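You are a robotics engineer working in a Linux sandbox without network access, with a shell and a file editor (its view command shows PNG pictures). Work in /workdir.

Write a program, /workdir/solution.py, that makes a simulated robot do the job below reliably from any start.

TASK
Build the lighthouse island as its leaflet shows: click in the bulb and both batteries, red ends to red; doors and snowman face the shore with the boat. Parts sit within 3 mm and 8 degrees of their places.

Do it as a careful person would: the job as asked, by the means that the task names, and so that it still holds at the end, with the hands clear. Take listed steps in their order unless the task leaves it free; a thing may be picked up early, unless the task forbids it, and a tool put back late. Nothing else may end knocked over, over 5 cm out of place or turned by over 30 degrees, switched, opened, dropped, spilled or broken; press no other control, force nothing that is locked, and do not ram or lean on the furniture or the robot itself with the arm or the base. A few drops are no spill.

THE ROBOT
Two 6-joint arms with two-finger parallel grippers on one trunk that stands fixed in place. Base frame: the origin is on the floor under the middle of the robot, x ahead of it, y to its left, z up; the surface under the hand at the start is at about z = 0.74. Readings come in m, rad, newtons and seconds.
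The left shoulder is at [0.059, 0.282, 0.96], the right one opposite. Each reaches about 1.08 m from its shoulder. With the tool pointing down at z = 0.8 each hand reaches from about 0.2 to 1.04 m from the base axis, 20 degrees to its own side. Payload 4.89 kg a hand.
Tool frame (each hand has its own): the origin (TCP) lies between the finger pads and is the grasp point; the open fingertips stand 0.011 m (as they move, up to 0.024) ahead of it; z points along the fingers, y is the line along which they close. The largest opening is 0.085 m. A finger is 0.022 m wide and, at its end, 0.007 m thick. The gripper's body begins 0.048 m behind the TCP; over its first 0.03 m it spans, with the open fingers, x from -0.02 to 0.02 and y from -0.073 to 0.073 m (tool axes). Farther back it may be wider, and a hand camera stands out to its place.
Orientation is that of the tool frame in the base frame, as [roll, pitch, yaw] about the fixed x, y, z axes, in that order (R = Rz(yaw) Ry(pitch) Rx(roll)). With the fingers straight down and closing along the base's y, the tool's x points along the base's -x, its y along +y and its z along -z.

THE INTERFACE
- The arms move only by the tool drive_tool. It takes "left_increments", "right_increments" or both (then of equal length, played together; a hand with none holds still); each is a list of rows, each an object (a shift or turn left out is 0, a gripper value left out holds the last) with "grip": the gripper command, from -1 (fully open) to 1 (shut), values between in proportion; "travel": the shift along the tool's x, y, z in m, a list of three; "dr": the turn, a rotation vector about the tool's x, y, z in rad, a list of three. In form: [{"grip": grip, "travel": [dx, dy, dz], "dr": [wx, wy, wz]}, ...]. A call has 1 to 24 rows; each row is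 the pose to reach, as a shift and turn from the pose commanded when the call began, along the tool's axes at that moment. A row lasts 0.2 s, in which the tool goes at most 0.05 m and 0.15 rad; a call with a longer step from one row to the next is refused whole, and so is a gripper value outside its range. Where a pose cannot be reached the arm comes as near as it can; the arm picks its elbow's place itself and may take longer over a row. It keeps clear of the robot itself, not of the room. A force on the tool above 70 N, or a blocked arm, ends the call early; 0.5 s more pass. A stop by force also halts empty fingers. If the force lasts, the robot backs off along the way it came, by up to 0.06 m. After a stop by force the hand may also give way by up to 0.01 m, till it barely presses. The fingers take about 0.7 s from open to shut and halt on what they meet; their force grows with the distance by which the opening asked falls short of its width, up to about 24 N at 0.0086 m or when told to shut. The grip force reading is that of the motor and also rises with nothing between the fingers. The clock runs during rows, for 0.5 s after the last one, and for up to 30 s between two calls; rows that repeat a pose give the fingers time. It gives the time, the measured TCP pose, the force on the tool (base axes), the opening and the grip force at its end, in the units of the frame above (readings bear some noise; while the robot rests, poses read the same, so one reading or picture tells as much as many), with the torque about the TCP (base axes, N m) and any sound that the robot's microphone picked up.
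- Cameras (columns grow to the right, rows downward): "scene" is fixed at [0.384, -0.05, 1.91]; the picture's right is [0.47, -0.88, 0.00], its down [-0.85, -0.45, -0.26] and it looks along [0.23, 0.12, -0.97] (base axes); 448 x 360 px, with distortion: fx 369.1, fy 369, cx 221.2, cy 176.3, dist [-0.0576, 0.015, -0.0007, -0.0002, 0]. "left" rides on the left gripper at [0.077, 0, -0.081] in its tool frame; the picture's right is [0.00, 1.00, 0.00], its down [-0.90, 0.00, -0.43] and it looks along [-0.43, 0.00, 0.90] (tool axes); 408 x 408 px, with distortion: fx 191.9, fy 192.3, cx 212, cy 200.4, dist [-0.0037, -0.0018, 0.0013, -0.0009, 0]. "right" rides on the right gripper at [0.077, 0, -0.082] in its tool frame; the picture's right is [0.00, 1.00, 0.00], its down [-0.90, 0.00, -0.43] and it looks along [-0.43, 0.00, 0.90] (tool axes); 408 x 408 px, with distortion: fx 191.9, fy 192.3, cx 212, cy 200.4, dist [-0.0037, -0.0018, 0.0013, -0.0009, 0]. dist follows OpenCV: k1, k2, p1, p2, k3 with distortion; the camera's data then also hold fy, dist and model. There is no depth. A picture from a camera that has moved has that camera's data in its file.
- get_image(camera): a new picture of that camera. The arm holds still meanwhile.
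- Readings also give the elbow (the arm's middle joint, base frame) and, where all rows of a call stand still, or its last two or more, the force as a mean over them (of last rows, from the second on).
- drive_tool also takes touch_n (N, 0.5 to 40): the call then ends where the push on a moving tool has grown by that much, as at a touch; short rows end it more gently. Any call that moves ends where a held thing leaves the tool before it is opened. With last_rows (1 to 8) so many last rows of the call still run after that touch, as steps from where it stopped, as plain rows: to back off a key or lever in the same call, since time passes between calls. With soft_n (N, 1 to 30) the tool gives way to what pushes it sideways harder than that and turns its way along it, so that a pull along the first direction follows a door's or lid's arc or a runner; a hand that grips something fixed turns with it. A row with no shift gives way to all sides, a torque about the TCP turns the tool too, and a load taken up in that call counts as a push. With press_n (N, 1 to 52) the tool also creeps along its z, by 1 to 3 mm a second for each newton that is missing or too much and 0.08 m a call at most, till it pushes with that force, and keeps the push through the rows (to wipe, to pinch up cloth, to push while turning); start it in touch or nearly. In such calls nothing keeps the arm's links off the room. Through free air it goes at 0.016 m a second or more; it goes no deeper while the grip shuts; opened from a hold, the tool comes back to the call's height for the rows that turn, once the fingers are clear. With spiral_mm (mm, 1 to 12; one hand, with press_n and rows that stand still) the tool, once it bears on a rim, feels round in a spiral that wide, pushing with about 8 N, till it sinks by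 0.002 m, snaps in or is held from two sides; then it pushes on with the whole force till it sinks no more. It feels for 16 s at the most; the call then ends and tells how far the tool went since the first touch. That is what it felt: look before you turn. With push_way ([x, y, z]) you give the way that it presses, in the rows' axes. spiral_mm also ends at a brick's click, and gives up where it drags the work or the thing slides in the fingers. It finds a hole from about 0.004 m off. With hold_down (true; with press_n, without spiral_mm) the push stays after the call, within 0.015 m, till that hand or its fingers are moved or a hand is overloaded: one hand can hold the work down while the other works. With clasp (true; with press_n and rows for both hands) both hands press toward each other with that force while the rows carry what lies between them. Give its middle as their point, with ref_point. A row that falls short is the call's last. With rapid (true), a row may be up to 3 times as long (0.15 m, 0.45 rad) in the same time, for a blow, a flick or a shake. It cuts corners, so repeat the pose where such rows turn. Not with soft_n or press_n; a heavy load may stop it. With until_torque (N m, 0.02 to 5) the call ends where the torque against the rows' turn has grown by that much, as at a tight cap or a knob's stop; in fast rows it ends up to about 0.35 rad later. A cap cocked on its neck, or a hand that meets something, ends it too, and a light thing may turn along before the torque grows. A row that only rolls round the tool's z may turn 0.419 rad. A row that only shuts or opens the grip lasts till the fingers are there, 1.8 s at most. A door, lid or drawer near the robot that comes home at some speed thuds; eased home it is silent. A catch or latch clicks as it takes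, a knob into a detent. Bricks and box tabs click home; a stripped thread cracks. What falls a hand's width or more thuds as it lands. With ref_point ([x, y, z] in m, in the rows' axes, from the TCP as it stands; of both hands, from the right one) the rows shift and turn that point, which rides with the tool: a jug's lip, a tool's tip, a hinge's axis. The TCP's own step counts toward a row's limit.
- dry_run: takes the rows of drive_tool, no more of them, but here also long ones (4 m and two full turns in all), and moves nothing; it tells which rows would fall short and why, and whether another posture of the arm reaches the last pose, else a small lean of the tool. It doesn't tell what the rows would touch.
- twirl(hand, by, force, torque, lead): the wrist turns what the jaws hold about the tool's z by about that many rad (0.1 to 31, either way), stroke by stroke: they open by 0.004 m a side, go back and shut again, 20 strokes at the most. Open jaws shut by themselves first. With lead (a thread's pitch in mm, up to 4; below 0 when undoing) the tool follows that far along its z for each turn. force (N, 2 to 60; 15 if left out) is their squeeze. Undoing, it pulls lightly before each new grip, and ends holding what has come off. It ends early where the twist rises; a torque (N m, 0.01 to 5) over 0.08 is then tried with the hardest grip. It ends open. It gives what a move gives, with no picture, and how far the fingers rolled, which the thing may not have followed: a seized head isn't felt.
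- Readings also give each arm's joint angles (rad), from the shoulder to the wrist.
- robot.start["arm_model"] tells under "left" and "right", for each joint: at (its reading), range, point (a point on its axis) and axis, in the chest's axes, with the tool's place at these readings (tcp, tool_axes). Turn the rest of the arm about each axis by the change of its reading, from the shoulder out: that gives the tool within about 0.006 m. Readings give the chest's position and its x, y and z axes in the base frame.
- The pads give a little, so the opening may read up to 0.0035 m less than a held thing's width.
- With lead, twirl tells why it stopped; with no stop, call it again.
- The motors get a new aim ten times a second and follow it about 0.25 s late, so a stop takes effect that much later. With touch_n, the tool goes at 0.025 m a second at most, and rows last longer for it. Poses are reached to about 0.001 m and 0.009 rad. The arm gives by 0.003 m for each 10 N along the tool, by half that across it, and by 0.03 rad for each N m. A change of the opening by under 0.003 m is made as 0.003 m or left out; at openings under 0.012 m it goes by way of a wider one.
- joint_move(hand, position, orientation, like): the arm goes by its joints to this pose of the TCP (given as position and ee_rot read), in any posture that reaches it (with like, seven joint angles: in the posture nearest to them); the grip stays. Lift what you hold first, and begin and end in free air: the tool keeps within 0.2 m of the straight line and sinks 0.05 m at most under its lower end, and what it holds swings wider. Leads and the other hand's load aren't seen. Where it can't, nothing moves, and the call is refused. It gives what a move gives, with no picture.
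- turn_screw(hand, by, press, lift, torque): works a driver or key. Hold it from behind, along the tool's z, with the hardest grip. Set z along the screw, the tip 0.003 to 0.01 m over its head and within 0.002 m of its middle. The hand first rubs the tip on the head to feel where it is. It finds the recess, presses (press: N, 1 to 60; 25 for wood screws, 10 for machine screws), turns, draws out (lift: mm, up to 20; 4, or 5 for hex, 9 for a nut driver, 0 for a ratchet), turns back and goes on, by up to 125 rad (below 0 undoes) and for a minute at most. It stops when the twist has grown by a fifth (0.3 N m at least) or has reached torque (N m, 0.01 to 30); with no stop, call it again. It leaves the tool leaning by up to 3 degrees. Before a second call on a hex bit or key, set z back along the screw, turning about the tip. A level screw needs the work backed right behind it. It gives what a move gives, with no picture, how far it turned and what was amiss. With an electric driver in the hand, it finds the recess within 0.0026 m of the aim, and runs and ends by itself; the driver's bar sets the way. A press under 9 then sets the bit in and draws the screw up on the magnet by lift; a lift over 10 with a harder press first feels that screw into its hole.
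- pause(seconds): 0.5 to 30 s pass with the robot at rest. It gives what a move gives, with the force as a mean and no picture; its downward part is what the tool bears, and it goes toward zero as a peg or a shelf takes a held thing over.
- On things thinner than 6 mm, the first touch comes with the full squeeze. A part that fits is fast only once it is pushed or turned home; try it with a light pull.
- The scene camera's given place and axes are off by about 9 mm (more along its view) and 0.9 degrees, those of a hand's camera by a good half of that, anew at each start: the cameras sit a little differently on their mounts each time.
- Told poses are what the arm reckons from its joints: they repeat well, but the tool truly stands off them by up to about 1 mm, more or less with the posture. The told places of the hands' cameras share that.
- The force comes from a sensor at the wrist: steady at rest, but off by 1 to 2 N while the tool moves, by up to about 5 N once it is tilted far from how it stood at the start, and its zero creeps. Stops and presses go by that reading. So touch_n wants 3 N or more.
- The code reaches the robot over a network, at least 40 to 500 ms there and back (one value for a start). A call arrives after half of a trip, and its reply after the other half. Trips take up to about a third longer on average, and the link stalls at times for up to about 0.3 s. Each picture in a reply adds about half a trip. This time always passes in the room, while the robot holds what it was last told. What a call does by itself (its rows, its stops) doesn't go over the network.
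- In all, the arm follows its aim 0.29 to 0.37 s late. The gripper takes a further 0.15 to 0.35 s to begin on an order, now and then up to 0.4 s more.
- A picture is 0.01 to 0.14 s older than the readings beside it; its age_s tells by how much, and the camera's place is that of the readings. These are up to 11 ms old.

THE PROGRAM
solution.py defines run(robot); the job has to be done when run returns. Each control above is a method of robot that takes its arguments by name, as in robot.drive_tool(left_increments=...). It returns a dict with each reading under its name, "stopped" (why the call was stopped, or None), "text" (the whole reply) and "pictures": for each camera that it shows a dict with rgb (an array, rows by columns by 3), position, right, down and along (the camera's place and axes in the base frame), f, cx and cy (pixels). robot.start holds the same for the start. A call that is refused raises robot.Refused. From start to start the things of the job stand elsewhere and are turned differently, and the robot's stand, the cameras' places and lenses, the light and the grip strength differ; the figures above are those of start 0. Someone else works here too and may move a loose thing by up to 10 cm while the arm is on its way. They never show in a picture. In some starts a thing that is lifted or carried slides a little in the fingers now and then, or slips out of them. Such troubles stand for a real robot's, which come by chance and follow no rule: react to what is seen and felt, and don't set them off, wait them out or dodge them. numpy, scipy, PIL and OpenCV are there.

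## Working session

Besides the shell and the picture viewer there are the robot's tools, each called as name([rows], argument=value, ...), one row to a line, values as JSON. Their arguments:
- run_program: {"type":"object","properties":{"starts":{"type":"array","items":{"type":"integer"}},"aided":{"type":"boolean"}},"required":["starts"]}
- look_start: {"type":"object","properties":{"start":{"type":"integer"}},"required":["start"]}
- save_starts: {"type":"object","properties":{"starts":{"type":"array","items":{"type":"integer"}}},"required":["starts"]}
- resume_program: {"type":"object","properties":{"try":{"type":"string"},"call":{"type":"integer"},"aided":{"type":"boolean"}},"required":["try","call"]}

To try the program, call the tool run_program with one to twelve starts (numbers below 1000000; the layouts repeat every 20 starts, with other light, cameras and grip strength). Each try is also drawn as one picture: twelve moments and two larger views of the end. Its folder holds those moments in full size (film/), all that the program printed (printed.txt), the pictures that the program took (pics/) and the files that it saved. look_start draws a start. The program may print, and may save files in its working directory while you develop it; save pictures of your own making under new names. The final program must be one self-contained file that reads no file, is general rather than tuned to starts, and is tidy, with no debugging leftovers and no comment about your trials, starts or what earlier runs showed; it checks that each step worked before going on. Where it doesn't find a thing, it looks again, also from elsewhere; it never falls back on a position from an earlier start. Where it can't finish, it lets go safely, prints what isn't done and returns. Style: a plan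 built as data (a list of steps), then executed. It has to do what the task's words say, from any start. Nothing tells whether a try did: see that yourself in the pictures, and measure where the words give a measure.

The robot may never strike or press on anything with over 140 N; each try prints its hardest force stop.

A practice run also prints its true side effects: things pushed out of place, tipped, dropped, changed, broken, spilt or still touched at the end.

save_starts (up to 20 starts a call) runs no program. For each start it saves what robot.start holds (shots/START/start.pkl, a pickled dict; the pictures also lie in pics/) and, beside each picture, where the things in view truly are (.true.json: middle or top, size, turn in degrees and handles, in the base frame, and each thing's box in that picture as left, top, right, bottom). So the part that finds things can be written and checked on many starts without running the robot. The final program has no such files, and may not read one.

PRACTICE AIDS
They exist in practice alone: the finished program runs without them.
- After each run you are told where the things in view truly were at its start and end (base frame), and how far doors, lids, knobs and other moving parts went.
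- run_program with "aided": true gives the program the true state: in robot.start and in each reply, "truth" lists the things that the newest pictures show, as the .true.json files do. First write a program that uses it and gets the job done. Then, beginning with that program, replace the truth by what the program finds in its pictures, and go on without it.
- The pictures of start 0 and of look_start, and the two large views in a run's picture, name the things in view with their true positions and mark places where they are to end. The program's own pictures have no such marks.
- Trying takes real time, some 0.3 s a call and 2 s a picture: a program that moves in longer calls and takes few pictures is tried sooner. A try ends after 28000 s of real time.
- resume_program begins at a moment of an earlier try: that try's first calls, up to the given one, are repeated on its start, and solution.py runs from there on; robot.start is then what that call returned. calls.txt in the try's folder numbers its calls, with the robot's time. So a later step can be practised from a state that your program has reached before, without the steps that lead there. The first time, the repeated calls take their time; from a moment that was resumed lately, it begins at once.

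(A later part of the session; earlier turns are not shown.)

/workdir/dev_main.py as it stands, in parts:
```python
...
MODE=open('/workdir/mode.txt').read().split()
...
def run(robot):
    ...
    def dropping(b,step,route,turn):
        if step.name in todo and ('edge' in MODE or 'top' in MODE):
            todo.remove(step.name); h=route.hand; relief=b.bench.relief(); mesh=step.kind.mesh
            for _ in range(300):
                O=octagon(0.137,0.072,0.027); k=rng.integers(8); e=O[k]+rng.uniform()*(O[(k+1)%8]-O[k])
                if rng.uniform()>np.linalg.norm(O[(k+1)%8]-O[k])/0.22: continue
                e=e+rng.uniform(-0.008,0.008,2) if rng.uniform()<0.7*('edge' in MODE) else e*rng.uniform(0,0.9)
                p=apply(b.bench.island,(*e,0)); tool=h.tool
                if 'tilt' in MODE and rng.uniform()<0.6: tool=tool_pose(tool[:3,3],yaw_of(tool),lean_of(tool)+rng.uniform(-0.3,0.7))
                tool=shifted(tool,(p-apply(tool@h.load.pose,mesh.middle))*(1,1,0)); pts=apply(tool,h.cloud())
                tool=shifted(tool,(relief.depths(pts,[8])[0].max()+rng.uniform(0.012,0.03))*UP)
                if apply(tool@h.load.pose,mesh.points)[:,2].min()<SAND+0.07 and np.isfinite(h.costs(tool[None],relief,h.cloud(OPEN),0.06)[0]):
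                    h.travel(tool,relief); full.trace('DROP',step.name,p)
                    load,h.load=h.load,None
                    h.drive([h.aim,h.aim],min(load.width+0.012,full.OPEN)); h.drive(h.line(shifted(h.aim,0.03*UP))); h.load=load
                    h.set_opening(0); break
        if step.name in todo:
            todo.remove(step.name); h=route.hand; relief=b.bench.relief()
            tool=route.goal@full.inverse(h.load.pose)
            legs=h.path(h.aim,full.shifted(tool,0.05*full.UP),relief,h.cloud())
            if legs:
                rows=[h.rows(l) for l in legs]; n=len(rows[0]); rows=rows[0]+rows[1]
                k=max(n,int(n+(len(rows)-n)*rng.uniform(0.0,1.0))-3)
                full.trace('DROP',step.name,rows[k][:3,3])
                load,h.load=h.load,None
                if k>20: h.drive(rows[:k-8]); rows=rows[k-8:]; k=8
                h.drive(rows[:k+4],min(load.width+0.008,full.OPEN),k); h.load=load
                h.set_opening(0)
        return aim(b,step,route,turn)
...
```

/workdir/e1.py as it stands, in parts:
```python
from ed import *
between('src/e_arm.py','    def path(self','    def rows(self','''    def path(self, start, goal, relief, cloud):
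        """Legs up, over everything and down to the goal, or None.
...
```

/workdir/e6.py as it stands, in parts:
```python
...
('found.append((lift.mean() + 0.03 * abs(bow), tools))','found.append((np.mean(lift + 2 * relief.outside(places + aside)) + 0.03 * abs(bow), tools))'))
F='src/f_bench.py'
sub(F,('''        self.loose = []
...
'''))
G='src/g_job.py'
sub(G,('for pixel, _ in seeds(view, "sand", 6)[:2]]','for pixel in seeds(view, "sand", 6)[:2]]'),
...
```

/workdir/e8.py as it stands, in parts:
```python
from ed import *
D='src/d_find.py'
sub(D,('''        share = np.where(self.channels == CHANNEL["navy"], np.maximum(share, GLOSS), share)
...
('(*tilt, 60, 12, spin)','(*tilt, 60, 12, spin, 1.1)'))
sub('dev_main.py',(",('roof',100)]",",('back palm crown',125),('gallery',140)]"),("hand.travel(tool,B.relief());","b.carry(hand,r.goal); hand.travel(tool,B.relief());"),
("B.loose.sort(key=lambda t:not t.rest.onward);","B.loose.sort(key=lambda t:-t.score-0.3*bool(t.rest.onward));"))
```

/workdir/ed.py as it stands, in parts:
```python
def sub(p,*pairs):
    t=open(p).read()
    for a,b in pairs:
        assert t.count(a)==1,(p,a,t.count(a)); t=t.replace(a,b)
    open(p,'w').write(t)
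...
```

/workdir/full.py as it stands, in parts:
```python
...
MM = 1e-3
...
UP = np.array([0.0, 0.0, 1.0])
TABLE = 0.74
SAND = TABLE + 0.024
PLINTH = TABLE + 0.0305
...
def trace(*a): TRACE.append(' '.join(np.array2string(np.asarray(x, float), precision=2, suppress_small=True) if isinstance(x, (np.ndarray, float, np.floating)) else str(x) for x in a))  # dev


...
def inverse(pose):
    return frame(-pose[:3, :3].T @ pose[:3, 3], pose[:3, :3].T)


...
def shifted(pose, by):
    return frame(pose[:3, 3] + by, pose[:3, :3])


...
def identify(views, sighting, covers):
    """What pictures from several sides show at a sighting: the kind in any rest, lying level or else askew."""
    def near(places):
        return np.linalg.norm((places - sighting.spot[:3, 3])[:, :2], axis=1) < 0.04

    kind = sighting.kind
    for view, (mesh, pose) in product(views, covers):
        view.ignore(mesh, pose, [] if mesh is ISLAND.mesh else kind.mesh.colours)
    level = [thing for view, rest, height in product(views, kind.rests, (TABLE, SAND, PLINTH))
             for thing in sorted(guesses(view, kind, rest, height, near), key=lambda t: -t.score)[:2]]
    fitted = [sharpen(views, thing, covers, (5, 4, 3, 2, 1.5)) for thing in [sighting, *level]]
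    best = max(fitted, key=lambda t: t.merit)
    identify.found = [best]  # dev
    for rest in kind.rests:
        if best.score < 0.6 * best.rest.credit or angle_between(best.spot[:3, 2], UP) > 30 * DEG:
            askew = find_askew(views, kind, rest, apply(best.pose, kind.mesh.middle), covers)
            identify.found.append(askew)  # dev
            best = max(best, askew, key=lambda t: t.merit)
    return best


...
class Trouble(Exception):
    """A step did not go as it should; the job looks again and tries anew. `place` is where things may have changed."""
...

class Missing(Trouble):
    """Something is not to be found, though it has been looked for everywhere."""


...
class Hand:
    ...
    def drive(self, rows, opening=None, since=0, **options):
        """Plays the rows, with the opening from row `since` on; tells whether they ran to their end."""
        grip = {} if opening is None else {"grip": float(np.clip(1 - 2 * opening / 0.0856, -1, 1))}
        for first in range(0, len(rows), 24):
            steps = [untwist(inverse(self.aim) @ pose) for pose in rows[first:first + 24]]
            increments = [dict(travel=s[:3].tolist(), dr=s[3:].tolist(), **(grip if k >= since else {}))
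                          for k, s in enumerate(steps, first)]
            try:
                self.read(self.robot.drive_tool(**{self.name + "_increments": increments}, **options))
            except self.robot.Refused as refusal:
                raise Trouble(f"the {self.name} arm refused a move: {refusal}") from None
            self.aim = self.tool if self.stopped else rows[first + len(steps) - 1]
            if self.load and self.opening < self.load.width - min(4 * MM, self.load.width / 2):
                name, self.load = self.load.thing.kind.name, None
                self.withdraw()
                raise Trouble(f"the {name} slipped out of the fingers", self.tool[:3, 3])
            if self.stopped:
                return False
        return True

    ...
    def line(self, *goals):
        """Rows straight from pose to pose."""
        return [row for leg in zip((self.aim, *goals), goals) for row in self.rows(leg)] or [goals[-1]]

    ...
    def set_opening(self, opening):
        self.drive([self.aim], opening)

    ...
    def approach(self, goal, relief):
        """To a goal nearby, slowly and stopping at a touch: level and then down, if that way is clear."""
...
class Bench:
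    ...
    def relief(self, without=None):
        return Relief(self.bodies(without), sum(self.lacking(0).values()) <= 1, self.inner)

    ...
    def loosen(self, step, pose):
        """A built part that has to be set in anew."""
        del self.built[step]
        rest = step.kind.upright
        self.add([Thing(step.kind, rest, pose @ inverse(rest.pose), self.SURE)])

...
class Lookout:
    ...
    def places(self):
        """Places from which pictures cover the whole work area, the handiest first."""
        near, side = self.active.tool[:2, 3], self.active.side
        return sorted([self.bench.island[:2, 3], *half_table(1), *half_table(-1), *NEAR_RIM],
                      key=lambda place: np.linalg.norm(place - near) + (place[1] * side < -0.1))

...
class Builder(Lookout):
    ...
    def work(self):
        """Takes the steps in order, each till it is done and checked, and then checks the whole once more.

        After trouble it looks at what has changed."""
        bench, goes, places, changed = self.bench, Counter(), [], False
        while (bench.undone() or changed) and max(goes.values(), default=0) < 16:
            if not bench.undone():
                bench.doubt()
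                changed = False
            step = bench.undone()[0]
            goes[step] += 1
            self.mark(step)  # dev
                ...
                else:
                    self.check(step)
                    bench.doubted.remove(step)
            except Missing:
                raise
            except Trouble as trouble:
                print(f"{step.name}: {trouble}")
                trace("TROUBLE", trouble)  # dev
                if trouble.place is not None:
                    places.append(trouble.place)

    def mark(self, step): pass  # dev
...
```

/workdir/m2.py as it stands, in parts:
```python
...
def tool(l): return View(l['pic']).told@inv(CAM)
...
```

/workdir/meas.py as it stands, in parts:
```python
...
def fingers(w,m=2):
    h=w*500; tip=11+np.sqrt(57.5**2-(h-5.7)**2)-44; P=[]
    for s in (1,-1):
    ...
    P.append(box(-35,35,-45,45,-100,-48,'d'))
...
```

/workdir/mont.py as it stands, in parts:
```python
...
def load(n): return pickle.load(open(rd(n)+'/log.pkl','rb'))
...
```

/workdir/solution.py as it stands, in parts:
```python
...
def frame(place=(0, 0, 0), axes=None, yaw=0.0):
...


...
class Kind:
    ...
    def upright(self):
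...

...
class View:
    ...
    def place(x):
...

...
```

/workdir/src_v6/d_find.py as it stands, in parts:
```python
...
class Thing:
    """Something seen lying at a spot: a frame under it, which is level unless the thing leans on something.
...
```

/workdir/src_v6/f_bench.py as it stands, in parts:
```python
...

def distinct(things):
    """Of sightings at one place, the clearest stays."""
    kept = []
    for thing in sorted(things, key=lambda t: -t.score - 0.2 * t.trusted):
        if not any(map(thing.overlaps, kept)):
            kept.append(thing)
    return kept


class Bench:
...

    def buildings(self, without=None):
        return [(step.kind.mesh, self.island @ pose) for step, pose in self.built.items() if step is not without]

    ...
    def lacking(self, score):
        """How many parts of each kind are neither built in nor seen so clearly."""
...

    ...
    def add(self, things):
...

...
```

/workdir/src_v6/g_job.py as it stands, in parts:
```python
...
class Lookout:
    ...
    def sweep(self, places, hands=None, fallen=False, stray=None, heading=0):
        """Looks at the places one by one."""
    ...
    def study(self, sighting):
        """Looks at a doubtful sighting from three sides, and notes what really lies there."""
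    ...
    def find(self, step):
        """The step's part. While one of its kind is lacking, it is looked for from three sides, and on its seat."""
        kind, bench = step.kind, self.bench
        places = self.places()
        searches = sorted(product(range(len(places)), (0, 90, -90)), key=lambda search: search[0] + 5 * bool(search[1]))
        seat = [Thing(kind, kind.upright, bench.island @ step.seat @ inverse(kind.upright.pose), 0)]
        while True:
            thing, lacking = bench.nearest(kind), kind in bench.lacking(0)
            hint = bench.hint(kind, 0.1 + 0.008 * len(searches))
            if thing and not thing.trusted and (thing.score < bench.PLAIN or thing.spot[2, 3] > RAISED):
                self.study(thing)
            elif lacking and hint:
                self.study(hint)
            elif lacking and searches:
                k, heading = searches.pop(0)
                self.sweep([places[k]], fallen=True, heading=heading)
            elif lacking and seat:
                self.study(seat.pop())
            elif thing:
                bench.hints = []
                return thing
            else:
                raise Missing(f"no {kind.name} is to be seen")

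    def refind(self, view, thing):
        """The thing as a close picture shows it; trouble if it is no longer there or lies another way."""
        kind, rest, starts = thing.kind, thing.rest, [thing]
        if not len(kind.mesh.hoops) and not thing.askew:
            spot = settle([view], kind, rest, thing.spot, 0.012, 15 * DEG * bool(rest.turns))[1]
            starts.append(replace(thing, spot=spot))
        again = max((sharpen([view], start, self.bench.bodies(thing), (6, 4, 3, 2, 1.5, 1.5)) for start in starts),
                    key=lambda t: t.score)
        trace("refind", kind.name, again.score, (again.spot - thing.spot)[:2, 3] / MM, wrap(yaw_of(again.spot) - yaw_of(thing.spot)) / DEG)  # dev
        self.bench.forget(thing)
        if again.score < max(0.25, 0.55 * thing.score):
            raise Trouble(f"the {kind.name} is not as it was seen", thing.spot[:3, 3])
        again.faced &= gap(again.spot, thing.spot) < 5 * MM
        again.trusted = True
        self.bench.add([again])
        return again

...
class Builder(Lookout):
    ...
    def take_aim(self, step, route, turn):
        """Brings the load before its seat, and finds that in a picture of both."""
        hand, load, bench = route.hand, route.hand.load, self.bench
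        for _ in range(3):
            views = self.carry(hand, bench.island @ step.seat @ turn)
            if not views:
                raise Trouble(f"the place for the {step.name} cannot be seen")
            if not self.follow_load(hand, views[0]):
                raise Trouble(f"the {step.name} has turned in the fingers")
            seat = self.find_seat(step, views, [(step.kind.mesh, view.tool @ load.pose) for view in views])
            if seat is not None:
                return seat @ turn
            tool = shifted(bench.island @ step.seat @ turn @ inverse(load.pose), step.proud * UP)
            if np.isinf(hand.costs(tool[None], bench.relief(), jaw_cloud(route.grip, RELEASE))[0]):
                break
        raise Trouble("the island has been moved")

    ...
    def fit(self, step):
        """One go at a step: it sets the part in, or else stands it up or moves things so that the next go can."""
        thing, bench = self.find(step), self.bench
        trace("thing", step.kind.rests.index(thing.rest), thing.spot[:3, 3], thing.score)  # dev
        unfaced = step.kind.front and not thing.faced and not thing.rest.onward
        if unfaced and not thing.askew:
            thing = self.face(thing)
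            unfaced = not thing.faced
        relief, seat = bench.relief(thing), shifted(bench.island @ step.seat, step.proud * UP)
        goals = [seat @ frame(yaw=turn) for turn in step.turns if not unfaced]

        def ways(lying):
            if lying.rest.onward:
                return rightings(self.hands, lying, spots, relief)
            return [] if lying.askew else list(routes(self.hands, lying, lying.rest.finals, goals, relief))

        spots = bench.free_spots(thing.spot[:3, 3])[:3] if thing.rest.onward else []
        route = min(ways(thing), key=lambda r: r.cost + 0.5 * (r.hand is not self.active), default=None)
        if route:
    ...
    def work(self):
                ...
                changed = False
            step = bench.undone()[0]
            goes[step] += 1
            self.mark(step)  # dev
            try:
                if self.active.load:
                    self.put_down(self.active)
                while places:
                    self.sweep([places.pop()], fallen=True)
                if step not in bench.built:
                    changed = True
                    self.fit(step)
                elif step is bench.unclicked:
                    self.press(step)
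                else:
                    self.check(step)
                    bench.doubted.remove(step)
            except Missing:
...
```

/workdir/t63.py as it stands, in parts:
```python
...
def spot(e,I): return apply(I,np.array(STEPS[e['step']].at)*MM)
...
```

View /workdir/v/a.png

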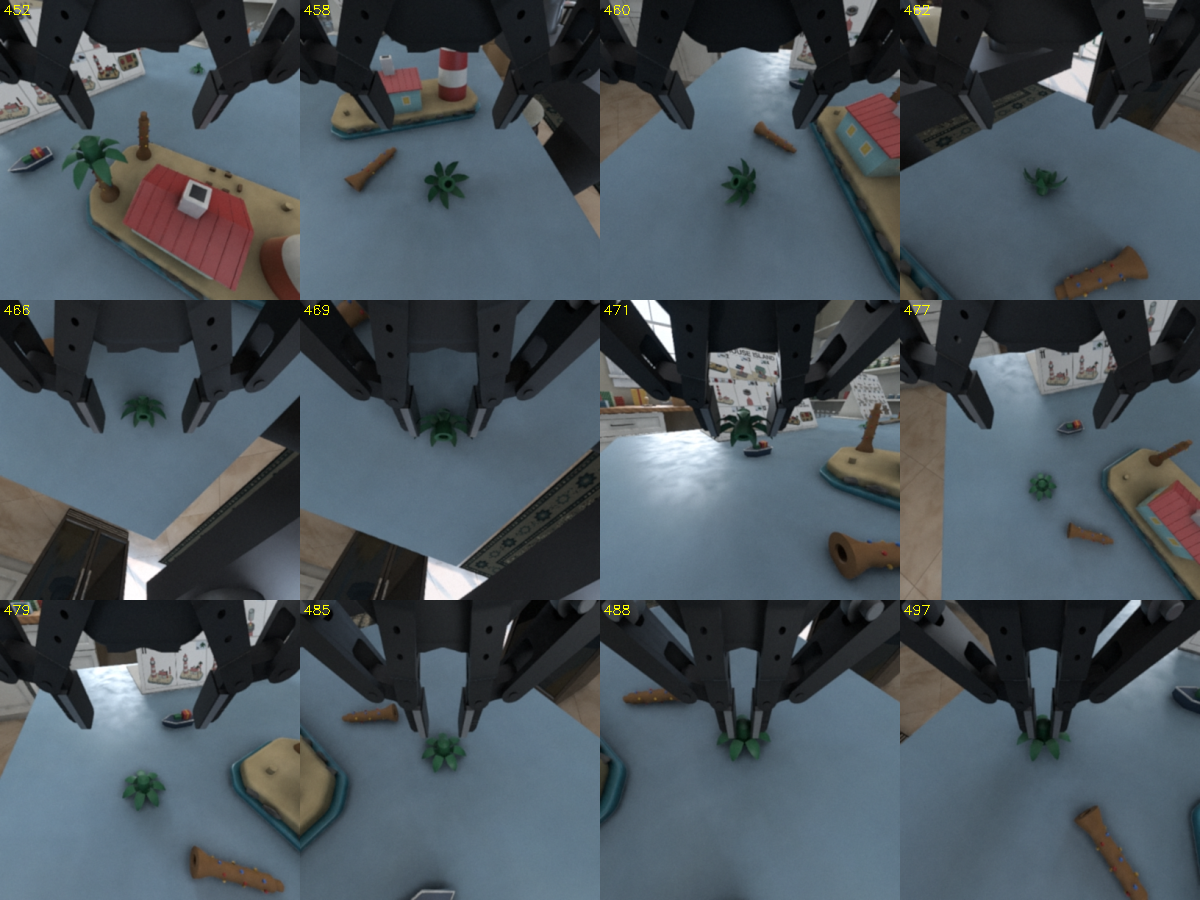

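```bash
cd /workdir && cat > e9.py <<'EOF'
from ed import *
sub('src/e_arm.py',('''class Missing(Trouble):''','''class Slip(Trouble):
    """A part has left the fingers."""


class Missing(Trouble):'''),
('''raise Trouble(f"the {name} slipped out of the fingers", self.tool[:3, 3])''','''raise Slip(f"the {name} slipped out of the fingers", self.tool[:3, 3])'''))
sub('src/f_bench.py',('''        """A built part that has to be set in anew."""
        del self.built[step]
''','''        """A part on or near its seat that has to be set in anew."""
        self.built.pop(step, None)
'''))
sub('src/d_find.py',('''    level = [thing for view, rest, height in product(views, kind.rests, (TABLE, SAND, PLINTH))
''','''    level = [thing for view, rest, height in product(views, kind.rests, {TABLE, SAND, PLINTH, sighting.spot[2, 3]})
'''))
sub('src/g_job.py',('''        After trouble it looks at what has changed."""''','''        After trouble it looks at what has changed. A part that slips over its seat may have dropped into it."""'''),
('''                if trouble.place is not None:
                    places.append(trouble.place)
''','''                seat = shifted(bench.island @ step.seat, step.proud * UP)
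                if isinstance(trouble, Slip) and np.linalg.norm((trouble.place - seat[:3, 3])[:2]) < 0.04:
                    bench.loosen(step, seat)
                elif trouble.place is not None:
                    places.append(trouble.place)
'''))
sub('dev_main.py',('''        if step.name in todo:
            todo.remove(step.name); h=route.hand; relief=b.bench.relief()
''','''        if step.name in todo and 'seat' in MODE:
            todo.remove(step.name); h=route.hand
            seat=aim(b,step,route,turn); off=np.r_[rng.normal(0,rng.choice([0.001,0.004,0.008]),2),step.proud+rng.uniform(0.014,0.035)]
            h.approach(shifted(seat@inverse(h.load.pose),off),b.bench.relief()); full.trace('DROP',step.name,off/MM)
            load,h.load=h.load,None
            h.drive([h.aim,h.aim],min(load.width+0.010,full.OPEN)); h.drive(h.line(shifted(h.aim,0.04*UP))); h.load=load
            h.set_opening(0)
        if step.name in todo:
            todo.remove(step.name); h=route.hand; relief=b.bench.relief()
'''))
EOF
python e9.py && ./build.sh && cp dev_main.py solution.py && echo "job 7 seat" > mode.txt; grep -n "sighting.spot\[2" full.py
```

```text
965:    level = [thing for view, rest, height in product(views, kind.rests, {TABLE, SAND, PLINTH, sighting.spot[2, 3]})
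```

```bash
cd /workdir && cat > e9.py <<'EOF'
from ed import *
sub('src/e_arm.py',('''class Slip(Trouble):
    """A part has left the fingers."""


class Missing(Trouble):''','''class Missing(Trouble):'''),
('''raise Slip(f"the {name}''','''raise Trouble(f"the {name}'''))
sub('src/f_bench.py',('''        """A part on or near its seat that has to be set in anew."""
        self.built.pop(step, None)
        rest = step.kind.upright
        self.add([Thing(step.kind, rest, pose @ inverse(rest.pose), self.SURE)])
''','''        """A built part that has to be set in anew."""
        del self.built[step]
        self.add([upright_at(step.kind, pose, self.SURE)])
'''),('''def distinct(things):''','''def upright_at(kind, pose, score=0):
    return Thing(kind, kind.upright, pose @ inverse(kind.upright.pose), score)


def distinct(things):'''),('''    def buildings(self, without=None):''','''    def seat(self, step):
        """Where the step's part rests when it is let go."""
        return shifted(self.island @ step.seat, step.proud * UP)

    def buildings(self, without=None):'''))
sub('src/d_find.py',('''    level = [thing for view, rest, height in product(views, kind.rests, {TABLE, SAND, PLINTH, sighting.spot[2, 3]})
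''','''    heights = TABLE, SAND, max(PLINTH, sighting.spot[2, 3])
    level = [thing for view, rest, height in product(views, kind.rests, heights)
'''))
sub('src/g_job.py',('''        After trouble it looks at what has changed. A part that slips over its seat may have dropped into it."""''','''        After trouble it looks at what has changed."""'''),
('''                seat = shifted(bench.island @ step.seat, step.proud * UP)
                if isinstance(trouble, Slip) and np.linalg.norm((trouble.place - seat[:3, 3])[:2]) < 0.04:
                    bench.loosen(step, seat)
                elif trouble.place is not None:
''','''                if trouble.place is not None:
'''),('''                    self.sweep([places.pop()], fallen=True)
''','''                    self.review(step, places.pop())
'''),('''        seat = [Thing(kind, kind.upright, bench.island @ step.seat @ inverse(kind.upright.pose), 0)]
''','''        seat = [upright_at(kind, bench.seat(step))]
'''),('''    def refind(self, view, thing):''','''    def review(self, step, place):
        """Looks at what has changed at a place. A part that is lost over its seat may have dropped into it."""
        bench, seat = self.bench, self.bench.seat(step)
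        self.sweep([place], fallen=True)
        lost = step not in bench.built and step.kind in bench.lacking(bench.SURE)
        if lost and np.linalg.norm((place - seat[:3, 3])[:2]) < 0.04:
            self.study(upright_at(step.kind, seat))

    def refind(self, view, thing):'''),
('''        relief, seat = bench.relief(thing), shifted(bench.island @ step.seat, step.proud * UP)
        goals = [seat @ frame(yaw=turn) for turn in step.turns if not unfaced]
''','''        relief = bench.relief(thing)
        goals = [bench.seat(step) @ frame(yaw=turn) for turn in step.turns if not unfaced]
'''),
('''            tool = shifted(bench.island @ step.seat @ turn @ inverse(load.pose), step.proud * UP)
''','''            tool = bench.seat(step) @ turn @ inverse(load.pose)
'''))
EOF
python e9.py && ./build.sh && ./mkfinal.sh && python lint.py; cp dev_main.py solution.py; cat mode.txt
```

```text
unused def run
job 7 seat
```

run_program(starts=[220,221,222,223,224,225,226,227], aided=true)

```text
start 220: the program ran to its end; ended at 1370 s after 641 calls; force stops 0; side effects: none; picture: runs/035_start220/film.png
truly, at the start (base frame, m): island base middle [0.647, 0.071, 0.761], turned 45.0 degrees; widest tower ring middle [0.582, 0.404, 0.756], turned 0.0 degrees; wide tower ring middle [0.955, 0.421, 0.756], turned -16.0 degrees; medium tower ring middle [0.667, 0.463, 0.756], turned -157.0 degrees; narrow tower ring middle [0.507, 0.321, 0.756], turned -52.0 degrees; narrowest tower ring middle [0.85, 0.214, 0.756], turned 121.0 degrees; lighthouse gallery middle [0.763, 0.364, 0.75], turned 132.0 degrees; lantern pane middle [0.928, 0.318, 0.758], turned -45.0 degrees; lantern dome middle [0.843, 0.402, 0.757], turned 102.0 degrees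; keeper cottage middle [0.64, -0.185, 0.759], turned 161.0 degrees; cottage roof middle [0.745, -0.168, 0.762], turned -97.0 degrees; palm trunk middle [0.919, -0.242, 0.776], turned 135.0 degrees; palm crown middle [0.659, -0.3, 0.754], turned -154.0 degrees; palm trunk middle [0.784, -0.371, 0.776], turned 171.0 degrees; palm crown middle [0.717, -0.404, 0.754], turned 94.0 degrees; little rowboat middle [0.867, -0.117, 0.753], turned 84.0 degrees
truly, at the end (base frame, m): island base middle [0.647, 0.071, 0.761], turned 45.0 degrees; widest tower ring middle [0.574, 0.024, 0.78], turned 45.0 degrees; wide tower ring middle [0.574, 0.024, 0.806], turned -47.0 degrees; medium tower ring middle [0.574, 0.024, 0.832], turned 157.0 degrees; narrow tower ring middle [0.574, 0.025, 0.858], turned -83.0 degrees; narrowest tower ring middle [0.574, 0.024, 0.884], turned 83.0 degrees; lighthouse gallery middle [0.574, 0.024, 0.904], turned 102.0 degrees; lantern pane middle [0.574, 0.023, 0.924], turned -77.0 degrees; lantern dome middle [0.574, 0.023, 0.952], turned 66.0 degrees; keeper cottage middle [0.644, 0.106, 0.783], turned 45.0 degrees; cottage roof middle [0.644, 0.107, 0.817], turned -135.0 degrees; palm trunk middle [0.697, 0.172, 0.8], turned 160.0 degrees; palm crown middle [0.697, 0.17, 0.842], turned -110.0 degrees; palm trunk middle [0.745, 0.114, 0.8], turned -174.0 degrees; palm crown middle [0.746, 0.113, 0.842], turned -58.0 degrees; little rowboat middle [0.68, 0.039, 0.777], turned 44.0 degrees
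The lighthouse island is built.
VERDICT back battery unseen; snowman unseen

start 221: the program ran to its end; ended at 1472 s after 744 calls; force stops 0; side effects: none; picture: runs/035_start221/film.png
truly, at the start (base frame, m): island base middle [0.522, 0.067, 0.761], turned 0.0 degrees; widest tower ring middle [0.558, 0.236, 0.756], turned 66.0 degrees; wide tower ring middle [0.738, 0.128, 0.756], turned -121.0 degrees; medium tower ring middle [0.876, 0.251, 0.756], turned 36.0 degrees; narrow tower ring middle [0.698, 0.235, 0.756], turned 157.0 degrees; narrowest tower ring middle [0.788, 0.337, 0.756], turned -3.0 degrees; lighthouse gallery middle [0.532, 0.325, 0.75], turned 7.0 degrees; lantern pane middle [0.614, 0.334, 0.758], turned 180.0 degrees; lantern dome middle [0.777, 0.267, 0.757], turned -85.0 degrees; keeper cottage middle [0.524, -0.387, 0.759], turned 170.0 degrees; cottage roof middle [0.854, -0.376, 0.762], turned 97.0 degrees; palm trunk middle [0.626, -0.165, 0.776], turned 110.0 degrees; palm crown middle [0.457, -0.22, 0.754], turned 125.0 degrees; palm trunk middle [0.492, -0.12, 0.776], turned 96.0 degrees; palm crown middle [0.583, -0.233, 0.754], turned 92.0 degrees; little rowboat middle [0.766, -0.266, 0.753], turned -6.0 degrees
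truly, at the end (base frame, m): island base middle [0.522, 0.067, 0.761], turned 0.0 degrees; widest tower ring middle [0.437, 0.084, 0.78], turned 0.0 degrees; wide tower ring middle [0.437, 0.085, 0.806], turned -136.0 degrees; medium tower ring middle [0.437, 0.085, 0.832], turned 5.0 degrees; narrow tower ring middle [0.436, 0.085, 0.858], turned 142.0 degrees; narrowest tower ring middle [0.436, 0.085, 0.884], turned -24.0 degrees; lighthouse gallery middle [0.436, 0.085, 0.904], turned -23.0 degrees; lantern dome middle [0.436, 0.085, 0.952], turned -115.0 degrees; keeper cottage middle [0.544, 0.095, 0.783], turned 0.0 degrees; cottage roof middle [0.544, 0.094, 0.817], turned -180.0 degrees; palm trunk middle [0.622, 0.029, 0.801], turned 125.0 degrees; palm crown middle [0.627, 0.103, 0.842], turned 155.0 degrees; palm trunk middle [0.628, 0.103, 0.8], turned 133.0 degrees; palm crown middle [0.621, 0.03, 0.842], turned 103.0 degrees; little rowboat middle [0.523, 0.021, 0.777], turned 0.0 degrees; sand snowman middle [0.442, 0.021, 0.79], turned 0.0 degrees
The lighthouse island is built.
VERDICT back battery unseen; front battery unseen; bulb unseen; snowman unseen

start 222: the program ran to its end; ended at 1122 s after 585 calls; force stops 0; side effects: none; picture: runs/035_start222/film.png
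truly, at the start (base frame, m): island base middle [0.617, -0.066, 0.761], turned -86.0 degrees; widest tower ring middle [0.426, -0.063, 0.756], turned -133.0 degrees; wide tower ring middle [0.674, 0.137, 0.756], turned -65.0 degrees; medium tower ring middle [0.467, 0.05, 0.756], turned 132.0 degrees; narrow tower ring middle [0.532, 0.131, 0.756], turned -48.0 degrees; narrowest tower ring middle [0.754, 0.345, 0.756], turned 21.0 degrees; lighthouse gallery middle [0.555, 0.239, 0.75], turned -15.0 degrees; lantern pane middle [0.432, 0.34, 0.758], turned 137.0 degrees; lantern dome middle [0.832, 0.245, 0.757], turned -131.0 degrees; keeper cottage middle [0.641, -0.275, 0.759], turned -26.0 degrees; cottage roof middle [0.634, -0.471, 0.762], turned 164.0 degrees; palm trunk middle [0.659, -0.374, 0.776], turned -156.0 degrees; palm crown middle [0.782, -0.48, 0.754], turned 139.0 degrees; palm trunk middle [0.84, -0.331, 0.776], turned 163.0 degrees; palm crown middle [0.378, -0.318, 0.754], turned 57.0 degrees; little rowboat middle [0.784, 0.137, 0.753], turned 23.0 degrees
truly, at the end (base frame, m): island base middle [0.617, -0.066, 0.761], turned -86.0 degrees; widest tower ring middle [0.63, 0.02, 0.78], turned -87.0 degrees; wide tower ring middle [0.63, 0.02, 0.806], turned -124.0 degrees; medium tower ring middle [0.63, 0.02, 0.832], turned 110.0 degrees; narrow tower ring middle [0.63, 0.02, 0.858], turned -60.0 degrees; lighthouse gallery middle [0.63, 0.019, 0.904], turned -28.0 degrees; lantern dome middle [0.629, 0.019, 0.952], turned -157.0 degrees; keeper cottage middle [0.647, -0.087, 0.783], turned -86.0 degrees; cottage roof middle [0.647, -0.087, 0.817], turned -86.0 degrees; palm trunk middle [0.66, -0.17, 0.8], turned -138.0 degrees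; palm crown middle [0.587, -0.168, 0.843], turned 17.0 degrees; palm trunk middle [0.586, -0.169, 0.801], turned -178.0 degrees; palm crown middle [0.659, -0.169, 0.842], turned 171.0 degrees; little rowboat middle [0.571, -0.07, 0.777], turned -86.0 degrees; sand snowman middle [0.566, 0.011, 0.79], turned -87.0 degrees; longish driftwood stick middle [0.56, -0.686, 0.748], turned -86.0 degrees
The lighthouse island is built.
VERDICT back battery unseen; front battery unseen; bulb unseen

start 223: the program ran to its end; ended at 1375 s after 644 calls; force stops 0; side effects: none; picture: runs/035_start223/film.png
truly, at the start (base frame, m): island base middle [0.675, 0.01, 0.761], turned -90.0 degrees; widest tower ring middle [0.781, 0.391, 0.756], turned 85.0 degrees; wide tower ring middle [0.678, 0.319, 0.756], turned 15.0 degrees; medium tower ring middle [0.392, 0.296, 0.756], turned -147.0 degrees; narrow tower ring middle [0.409, 0.114, 0.756], turned -148.0 degrees; narrowest tower ring middle [0.924, 0.321, 0.756], turned -163.0 degrees; lighthouse gallery middle [0.811, 0.256, 0.75], turned 153.0 degrees; lantern pane middle [0.538, 0.101, 0.758], turned -170.0 degrees; lantern dome middle [0.67, 0.236, 0.757], turned 166.0 degrees; keeper cottage middle [0.853, -0.387, 0.759], turned 53.0 degrees; cottage roof middle [0.715, -0.393, 0.762], turned -113.0 degrees; palm trunk middle [0.538, -0.129, 0.776], turned -103.0 degrees; palm crown middle [0.905, -0.272, 0.754], turned -115.0 degrees; palm trunk middle [0.496, -0.035, 0.776], turned 133.0 degrees; palm crown middle [0.736, -0.28, 0.754], turned -57.0 degrees; little rowboat middle [0.812, -0.116, 0.753], turned 89.0 degrees
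truly, at the end (base frame, m): island base middle [0.675, 0.01, 0.761], turned -90.0 degrees; widest tower ring middle [0.694, 0.095, 0.78], turned -91.0 degrees; wide tower ring middle [0.694, 0.095, 0.806], turned 0.0 degrees; medium tower ring middle [0.694, 0.095, 0.832], turned -161.0 degrees; narrow tower ring middle [0.694, 0.094, 0.858], turned -148.0 degrees; lighthouse gallery middle [0.693, 0.095, 0.904], turned 138.0 degrees; lantern dome middle [0.694, 0.095, 0.952], turned 160.0 degrees; keeper cottage middle [0.703, -0.012, 0.783], turned -90.0 degrees; cottage roof middle [0.702, -0.012, 0.817], turned -90.0 degrees; palm trunk middle [0.711, -0.096, 0.8], turned -104.0 degrees; palm crown middle [0.905, -0.272, 0.754], turned -115.0 degrees; palm trunk middle [0.666, -0.068, 0.772], turned 47.0 degrees; palm crown middle [0.736, -0.28, 0.754], turned -57.0 degrees; little rowboat middle [0.812, -0.116, 0.753], turned 89.0 degrees; sand snowman middle [0.51, -0.192, 0.766], turned -168.0 degrees; longish driftwood stick middle [0.61, -0.636, 0.748], turned -86.0 degrees
Not done: front palm trunk, back palm crown, front palm crown, snowman, boat
VERDICT back battery unseen; front battery unseen; bulb unseen; front palm trunk unseen; back palm crown unseen; front palm crown unseen; snowman unseen; boat unseen

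start 224: the program ran to its end; ended at 779 s after 398 calls; force stops 0; side effects: none; picture: runs/035_start224/film.png
truly, at the start (base frame, m): island base middle [0.624, -0.064, 0.761], turned 16.0 degrees; widest tower ring middle [0.849, 0.262, 0.756], turned 71.0 degrees; wide tower ring middle [0.846, 0.158, 0.756], turned -57.0 degrees; medium tower ring middle [0.967, 0.282, 0.756], turned -15.0 degrees; narrow tower ring middle [0.591, 0.085, 0.756], turned -3.0 degrees; narrowest tower ring middle [0.691, 0.134, 0.756], turned 0.0 degrees; lighthouse gallery middle [0.636, 0.225, 0.75], turned 85.0 degrees; lantern pane middle [0.751, 0.246, 0.758], turned 31.0 degrees; lantern dome middle [0.833, 0.353, 0.757], turned -63.0 degrees; keeper cottage middle [0.534, -0.423, 0.759], turned 53.0 degrees; cottage roof middle [0.873, -0.191, 0.762], turned -105.0 degrees; palm trunk middle [0.664, -0.224, 0.776], turned 25.0 degrees; palm crown middle [0.679, -0.462, 0.754], turned -162.0 degrees; palm trunk middle [0.793, -0.423, 0.776], turned -180.0 degrees; palm crown middle [0.951, -0.381, 0.754], turned 95.0 degrees; little rowboat middle [0.734, -0.343, 0.753], turned -58.0 degrees
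truly, at the end (base frame, m): island base middle [0.624, -0.064, 0.761], turned 16.0 degrees; widest tower ring middle [0.538, -0.071, 0.78], turned 14.0 degrees; wide tower ring middle [0.538, -0.071, 0.806], turned -86.0 degrees; medium tower ring middle [0.538, -0.071, 0.832], turned -60.0 degrees; narrow tower ring middle [0.538, -0.071, 0.858], turned -2.0 degrees; narrowest tower ring middle [0.538, -0.071, 0.884], turned 172.0 degrees; lighthouse gallery middle [0.538, -0.07, 0.904], turned 56.0 degrees; lantern pane middle [0.751, 0.246, 0.758], turned 31.0 degrees; lantern dome middle [0.833, 0.353, 0.757], turned -63.0 degrees; keeper cottage middle [0.637, -0.032, 0.783], turned 16.0 degrees; cottage roof middle [0.637, -0.032, 0.817], turned -164.0 degrees; palm trunk middle [0.664, -0.224, 0.776], turned 25.0 degrees; palm crown middle [0.679, -0.462, 0.754], turned -162.0 degrees; palm trunk middle [0.793, -0.423, 0.776], turned -180.0 degrees; palm crown middle [0.951, -0.381, 0.754], turned 95.0 degrees; little rowboat middle [0.734, -0.343, 0.753], turned -58.0 degrees
Not done: bulb, pane, dome, back palm trunk, front palm trunk, back palm crown, front palm crown, snowman, boat
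VERDICT back battery unseen; front battery unseen; bulb unseen; pane unseen; dome unseen; back palm trunk unseen; front palm trunk unseen; back palm crown unseen; front palm crown unseen; snowman unseen; boat unseen

start 225: the program ran to its end; ended at 2156 s after 885 calls; force stops 0; side effects: none; picture: runs/035_start225/film.png
truly, at the start (base frame, m): island base middle [0.574, -0.126, 0.761], turned -19.0 degrees; widest tower ring middle [0.694, 0.193, 0.756], turned -62.0 degrees; wide tower ring middle [0.796, 0.163, 0.756], turned 126.0 degrees; medium tower ring middle [0.715, 0.285, 0.756], turned 151.0 degrees; narrow tower ring middle [0.533, 0.07, 0.756], turned -122.0 degrees; narrowest tower ring middle [0.572, 0.245, 0.756], turned 16.0 degrees; lighthouse gallery middle [0.655, 0.087, 0.75], turned 56.0 degrees; lantern pane middle [0.986, 0.269, 0.758], turned -66.0 degrees; lantern dome middle [0.802, 0.001, 0.757], turned -5.0 degrees; keeper cottage middle [0.632, -0.302, 0.759], turned -177.0 degrees; cottage roof middle [0.65, -0.547, 0.762], turned -178.0 degrees; palm trunk middle [0.712, -0.321, 0.776], turned -164.0 degrees; palm crown middle [0.552, -0.413, 0.754], turned -76.0 degrees; palm trunk middle [0.868, -0.472, 0.776], turned 80.0 degrees; palm crown middle [0.794, -0.471, 0.754], turned 60.0 degrees; little rowboat middle [0.761, -0.378, 0.753], turned -145.0 degrees
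truly, at the end (base frame, m): island base middle [0.494, -0.159, 0.761], turned -21.0 degrees; widest tower ring middle [0.422, -0.113, 0.78], turned -22.0 degrees; wide tower ring middle [0.422, -0.113, 0.806], turned 90.0 degrees; medium tower ring middle [0.421, -0.113, 0.832], turned 100.0 degrees; narrow tower ring middle [0.42, -0.113, 0.858], turned 128.0 degrees; lighthouse gallery middle [0.419, -0.113, 0.904], turned 50.0 degrees; lantern dome middle [0.42, -0.112, 0.952], turned 4.0 degrees; keeper cottage middle [0.525, -0.141, 0.783], turned -21.0 degrees; cottage roof middle [0.525, -0.141, 0.817], turned 159.0 degrees; palm trunk middle [0.606, -0.164, 0.8], turned -156.0 degrees; palm crown middle [0.582, -0.15, 0.785], turned -162.0 degrees; palm trunk middle [0.574, -0.23, 0.801], turned 108.0 degrees; palm crown middle [0.607, -0.163, 0.842], turned 83.0 degrees; little rowboat middle [0.761, -0.378, 0.753], turned -145.0 degrees; sand snowman middle [0.841, -0.205, 0.766], turned 160.0 degrees
Not done: front palm crown, snowman, boat
VERDICT back battery unseen; front battery unseen; front palm crown unseen; snowman unseen; boat unseen

start 226: the program ran to its end; ended at 875 s after 412 calls; force stops 0; side effects: lh ring4 on the floor; picture: runs/035_start226/film.png
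truly, at the start (base frame, m): island base middle [0.67, -0.112, 0.761], turned -5.0 degrees; widest tower ring middle [0.659, 0.045, 0.756], turned -24.0 degrees; wide tower ring middle [0.823, 0.085, 0.756], turned -75.0 degrees; medium tower ring middle [1.004, 0.212, 0.756], turned 91.0 degrees; narrow tower ring middle [0.55, 0.071, 0.756], turned -113.0 degrees; narrowest tower ring middle [0.69, 0.209, 0.756], turned -149.0 degrees; lighthouse gallery middle [0.892, 0.272, 0.75], turned -121.0 degrees; lantern pane middle [0.492, 0.146, 0.758], turned 65.0 degrees; lantern dome middle [0.791, 0.236, 0.757], turned -70.0 degrees; keeper cottage middle [0.584, -0.29, 0.759], turned -103.0 degrees; cottage roof middle [0.809, -0.369, 0.762], turned 169.0 degrees; palm trunk middle [0.725, -0.36, 0.776], turned -87.0 degrees; palm crown middle [0.861, -0.509, 0.754], turned -151.0 degrees; palm trunk middle [0.826, -0.236, 0.776], turned -123.0 degrees; palm crown middle [0.997, -0.431, 0.754], turned -134.0 degrees; little rowboat middle [0.947, -0.34, 0.753], turned 147.0 degrees
truly, at the end (base frame, m): island base middle [0.67, -0.112, 0.761], turned -5.0 degrees; widest tower ring middle [0.587, -0.087, 0.78], turned -5.0 degrees; wide tower ring middle [0.587, -0.087, 0.806], turned -103.0 degrees; medium tower ring middle [0.587, -0.087, 0.832], turned 71.0 degrees; narrow tower ring middle [0.587, -0.087, 0.858], turned -132.0 degrees; narrowest tower ring middle [0.88, 0.954, 0.019], turned 134.0 degrees; lighthouse gallery middle [0.892, 0.272, 0.75], turned -121.0 degrees; lantern pane middle [0.492, 0.146, 0.758], turned 65.0 degrees; lantern dome middle [0.791, 0.236, 0.757], turned -70.0 degrees; keeper cottage middle [0.694, -0.087, 0.783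], turned -5.0 degrees; cottage roof middle [0.694, -0.087, 0.817], turned 175.0 degrees; palm trunk middle [0.725, -0.36, 0.776], turned -87.0 degrees; palm crown middle [0.861, -0.509, 0.754], turned -151.0 degrees; palm trunk middle [0.826, -0.236, 0.776], turned -123.0 degrees; palm crown middle [0.997, -0.431, 0.754], turned -134.0 degrees; little rowboat middle [0.947, -0.34, 0.753], turned 147.0 degrees
Not done: narrowest ring, gallery, bulb, pane, dome, back palm trunk, front palm trunk, back palm crown, front palm crown, snowman, boat
VERDICT back battery unseen; front battery unseen; narrowest ring unseen; gallery unseen; bulb unseen; pane unseen; dome unseen; back palm trunk unseen; front palm trunk unseen; back palm crown unseen; front palm crown unseen; snowman unseen; boat unseen

start 227: the program ran to its end; ended at 1399 s after 598 calls; force stops 0; side effects: none; picture: runs/035_start227/film.png
truly, at the start (base frame, m): island base middle [0.47, 0.004, 0.761], turned 16.0 degrees; widest tower ring middle [0.572, 0.173, 0.756], turned 68.0 degrees; wide tower ring middle [0.398, 0.188, 0.756], turned -155.0 degrees; medium tower ring middle [0.834, 0.239, 0.756], turned -120.0 degrees; narrow tower ring middle [0.425, 0.318, 0.756], turned 140.0 degrees; narrowest tower ring middle [0.715, 0.201, 0.756], turned 25.0 degrees; lighthouse gallery middle [0.74, 0.336, 0.75], turned -121.0 degrees; lantern pane middle [0.606, 0.343, 0.758], turned -27.0 degrees; lantern dome middle [0.667, 0.036, 0.757], turned -20.0 degrees; keeper cottage middle [0.829, -0.42, 0.759], turned -177.0 degrees; cottage roof middle [0.626, -0.278, 0.762], turned -156.0 degrees; palm trunk middle [0.443, -0.298, 0.776], turned -154.0 degrees; palm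 crown middle [0.718, -0.403, 0.754], turned 157.0 degrees; palm trunk middle [0.617, -0.395, 0.776], turned -125.0 degrees; palm crown middle [0.449, -0.456, 0.754], turned 22.0 degrees; little rowboat middle [0.699, 0.121, 0.753], turned 88.0 degrees
truly, at the end (base frame, m): island base middle [0.47, 0.004, 0.761], turned 16.0 degrees; widest tower ring middle [0.383, -0.003, 0.78], turned 16.0 degrees; wide tower ring middle [0.383, -0.003, 0.806], turned 177.0 degrees; medium tower ring middle [0.383, -0.002, 0.832], turned -133.0 degrees; narrow tower ring middle [0.384, -0.002, 0.858], turned 124.0 degrees; narrowest tower ring middle [0.384, -0.001, 0.884], turned -20.0 degrees; lighthouse gallery middle [0.384, -0.001, 0.904], turned 144.0 degrees; lantern pane middle [0.384, -0.001, 0.924], turned -73.0 degrees; lantern dome middle [0.384, -0.002, 0.952], turned -33.0 degrees; keeper cottage middle [0.484, 0.036, 0.783], turned 16.0 degrees; cottage roof middle [0.484, 0.036, 0.817], turned -164.0 degrees; palm trunk middle [0.562, 0.067, 0.8], turned -123.0 degrees; palm crown middle [0.575, -0.005, 0.843], turned 170.0 degrees; palm trunk middle [0.576, -0.005, 0.801], turned -85.0 degrees; palm crown middle [0.562, 0.068, 0.842], turned 68.0 degrees; little rowboat middle [0.484, -0.04, 0.777], turned 16.0 degrees
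The lighthouse island is built.
VERDICT back battery unseen; front battery unseen; bulb unseen; snowman unseen
```

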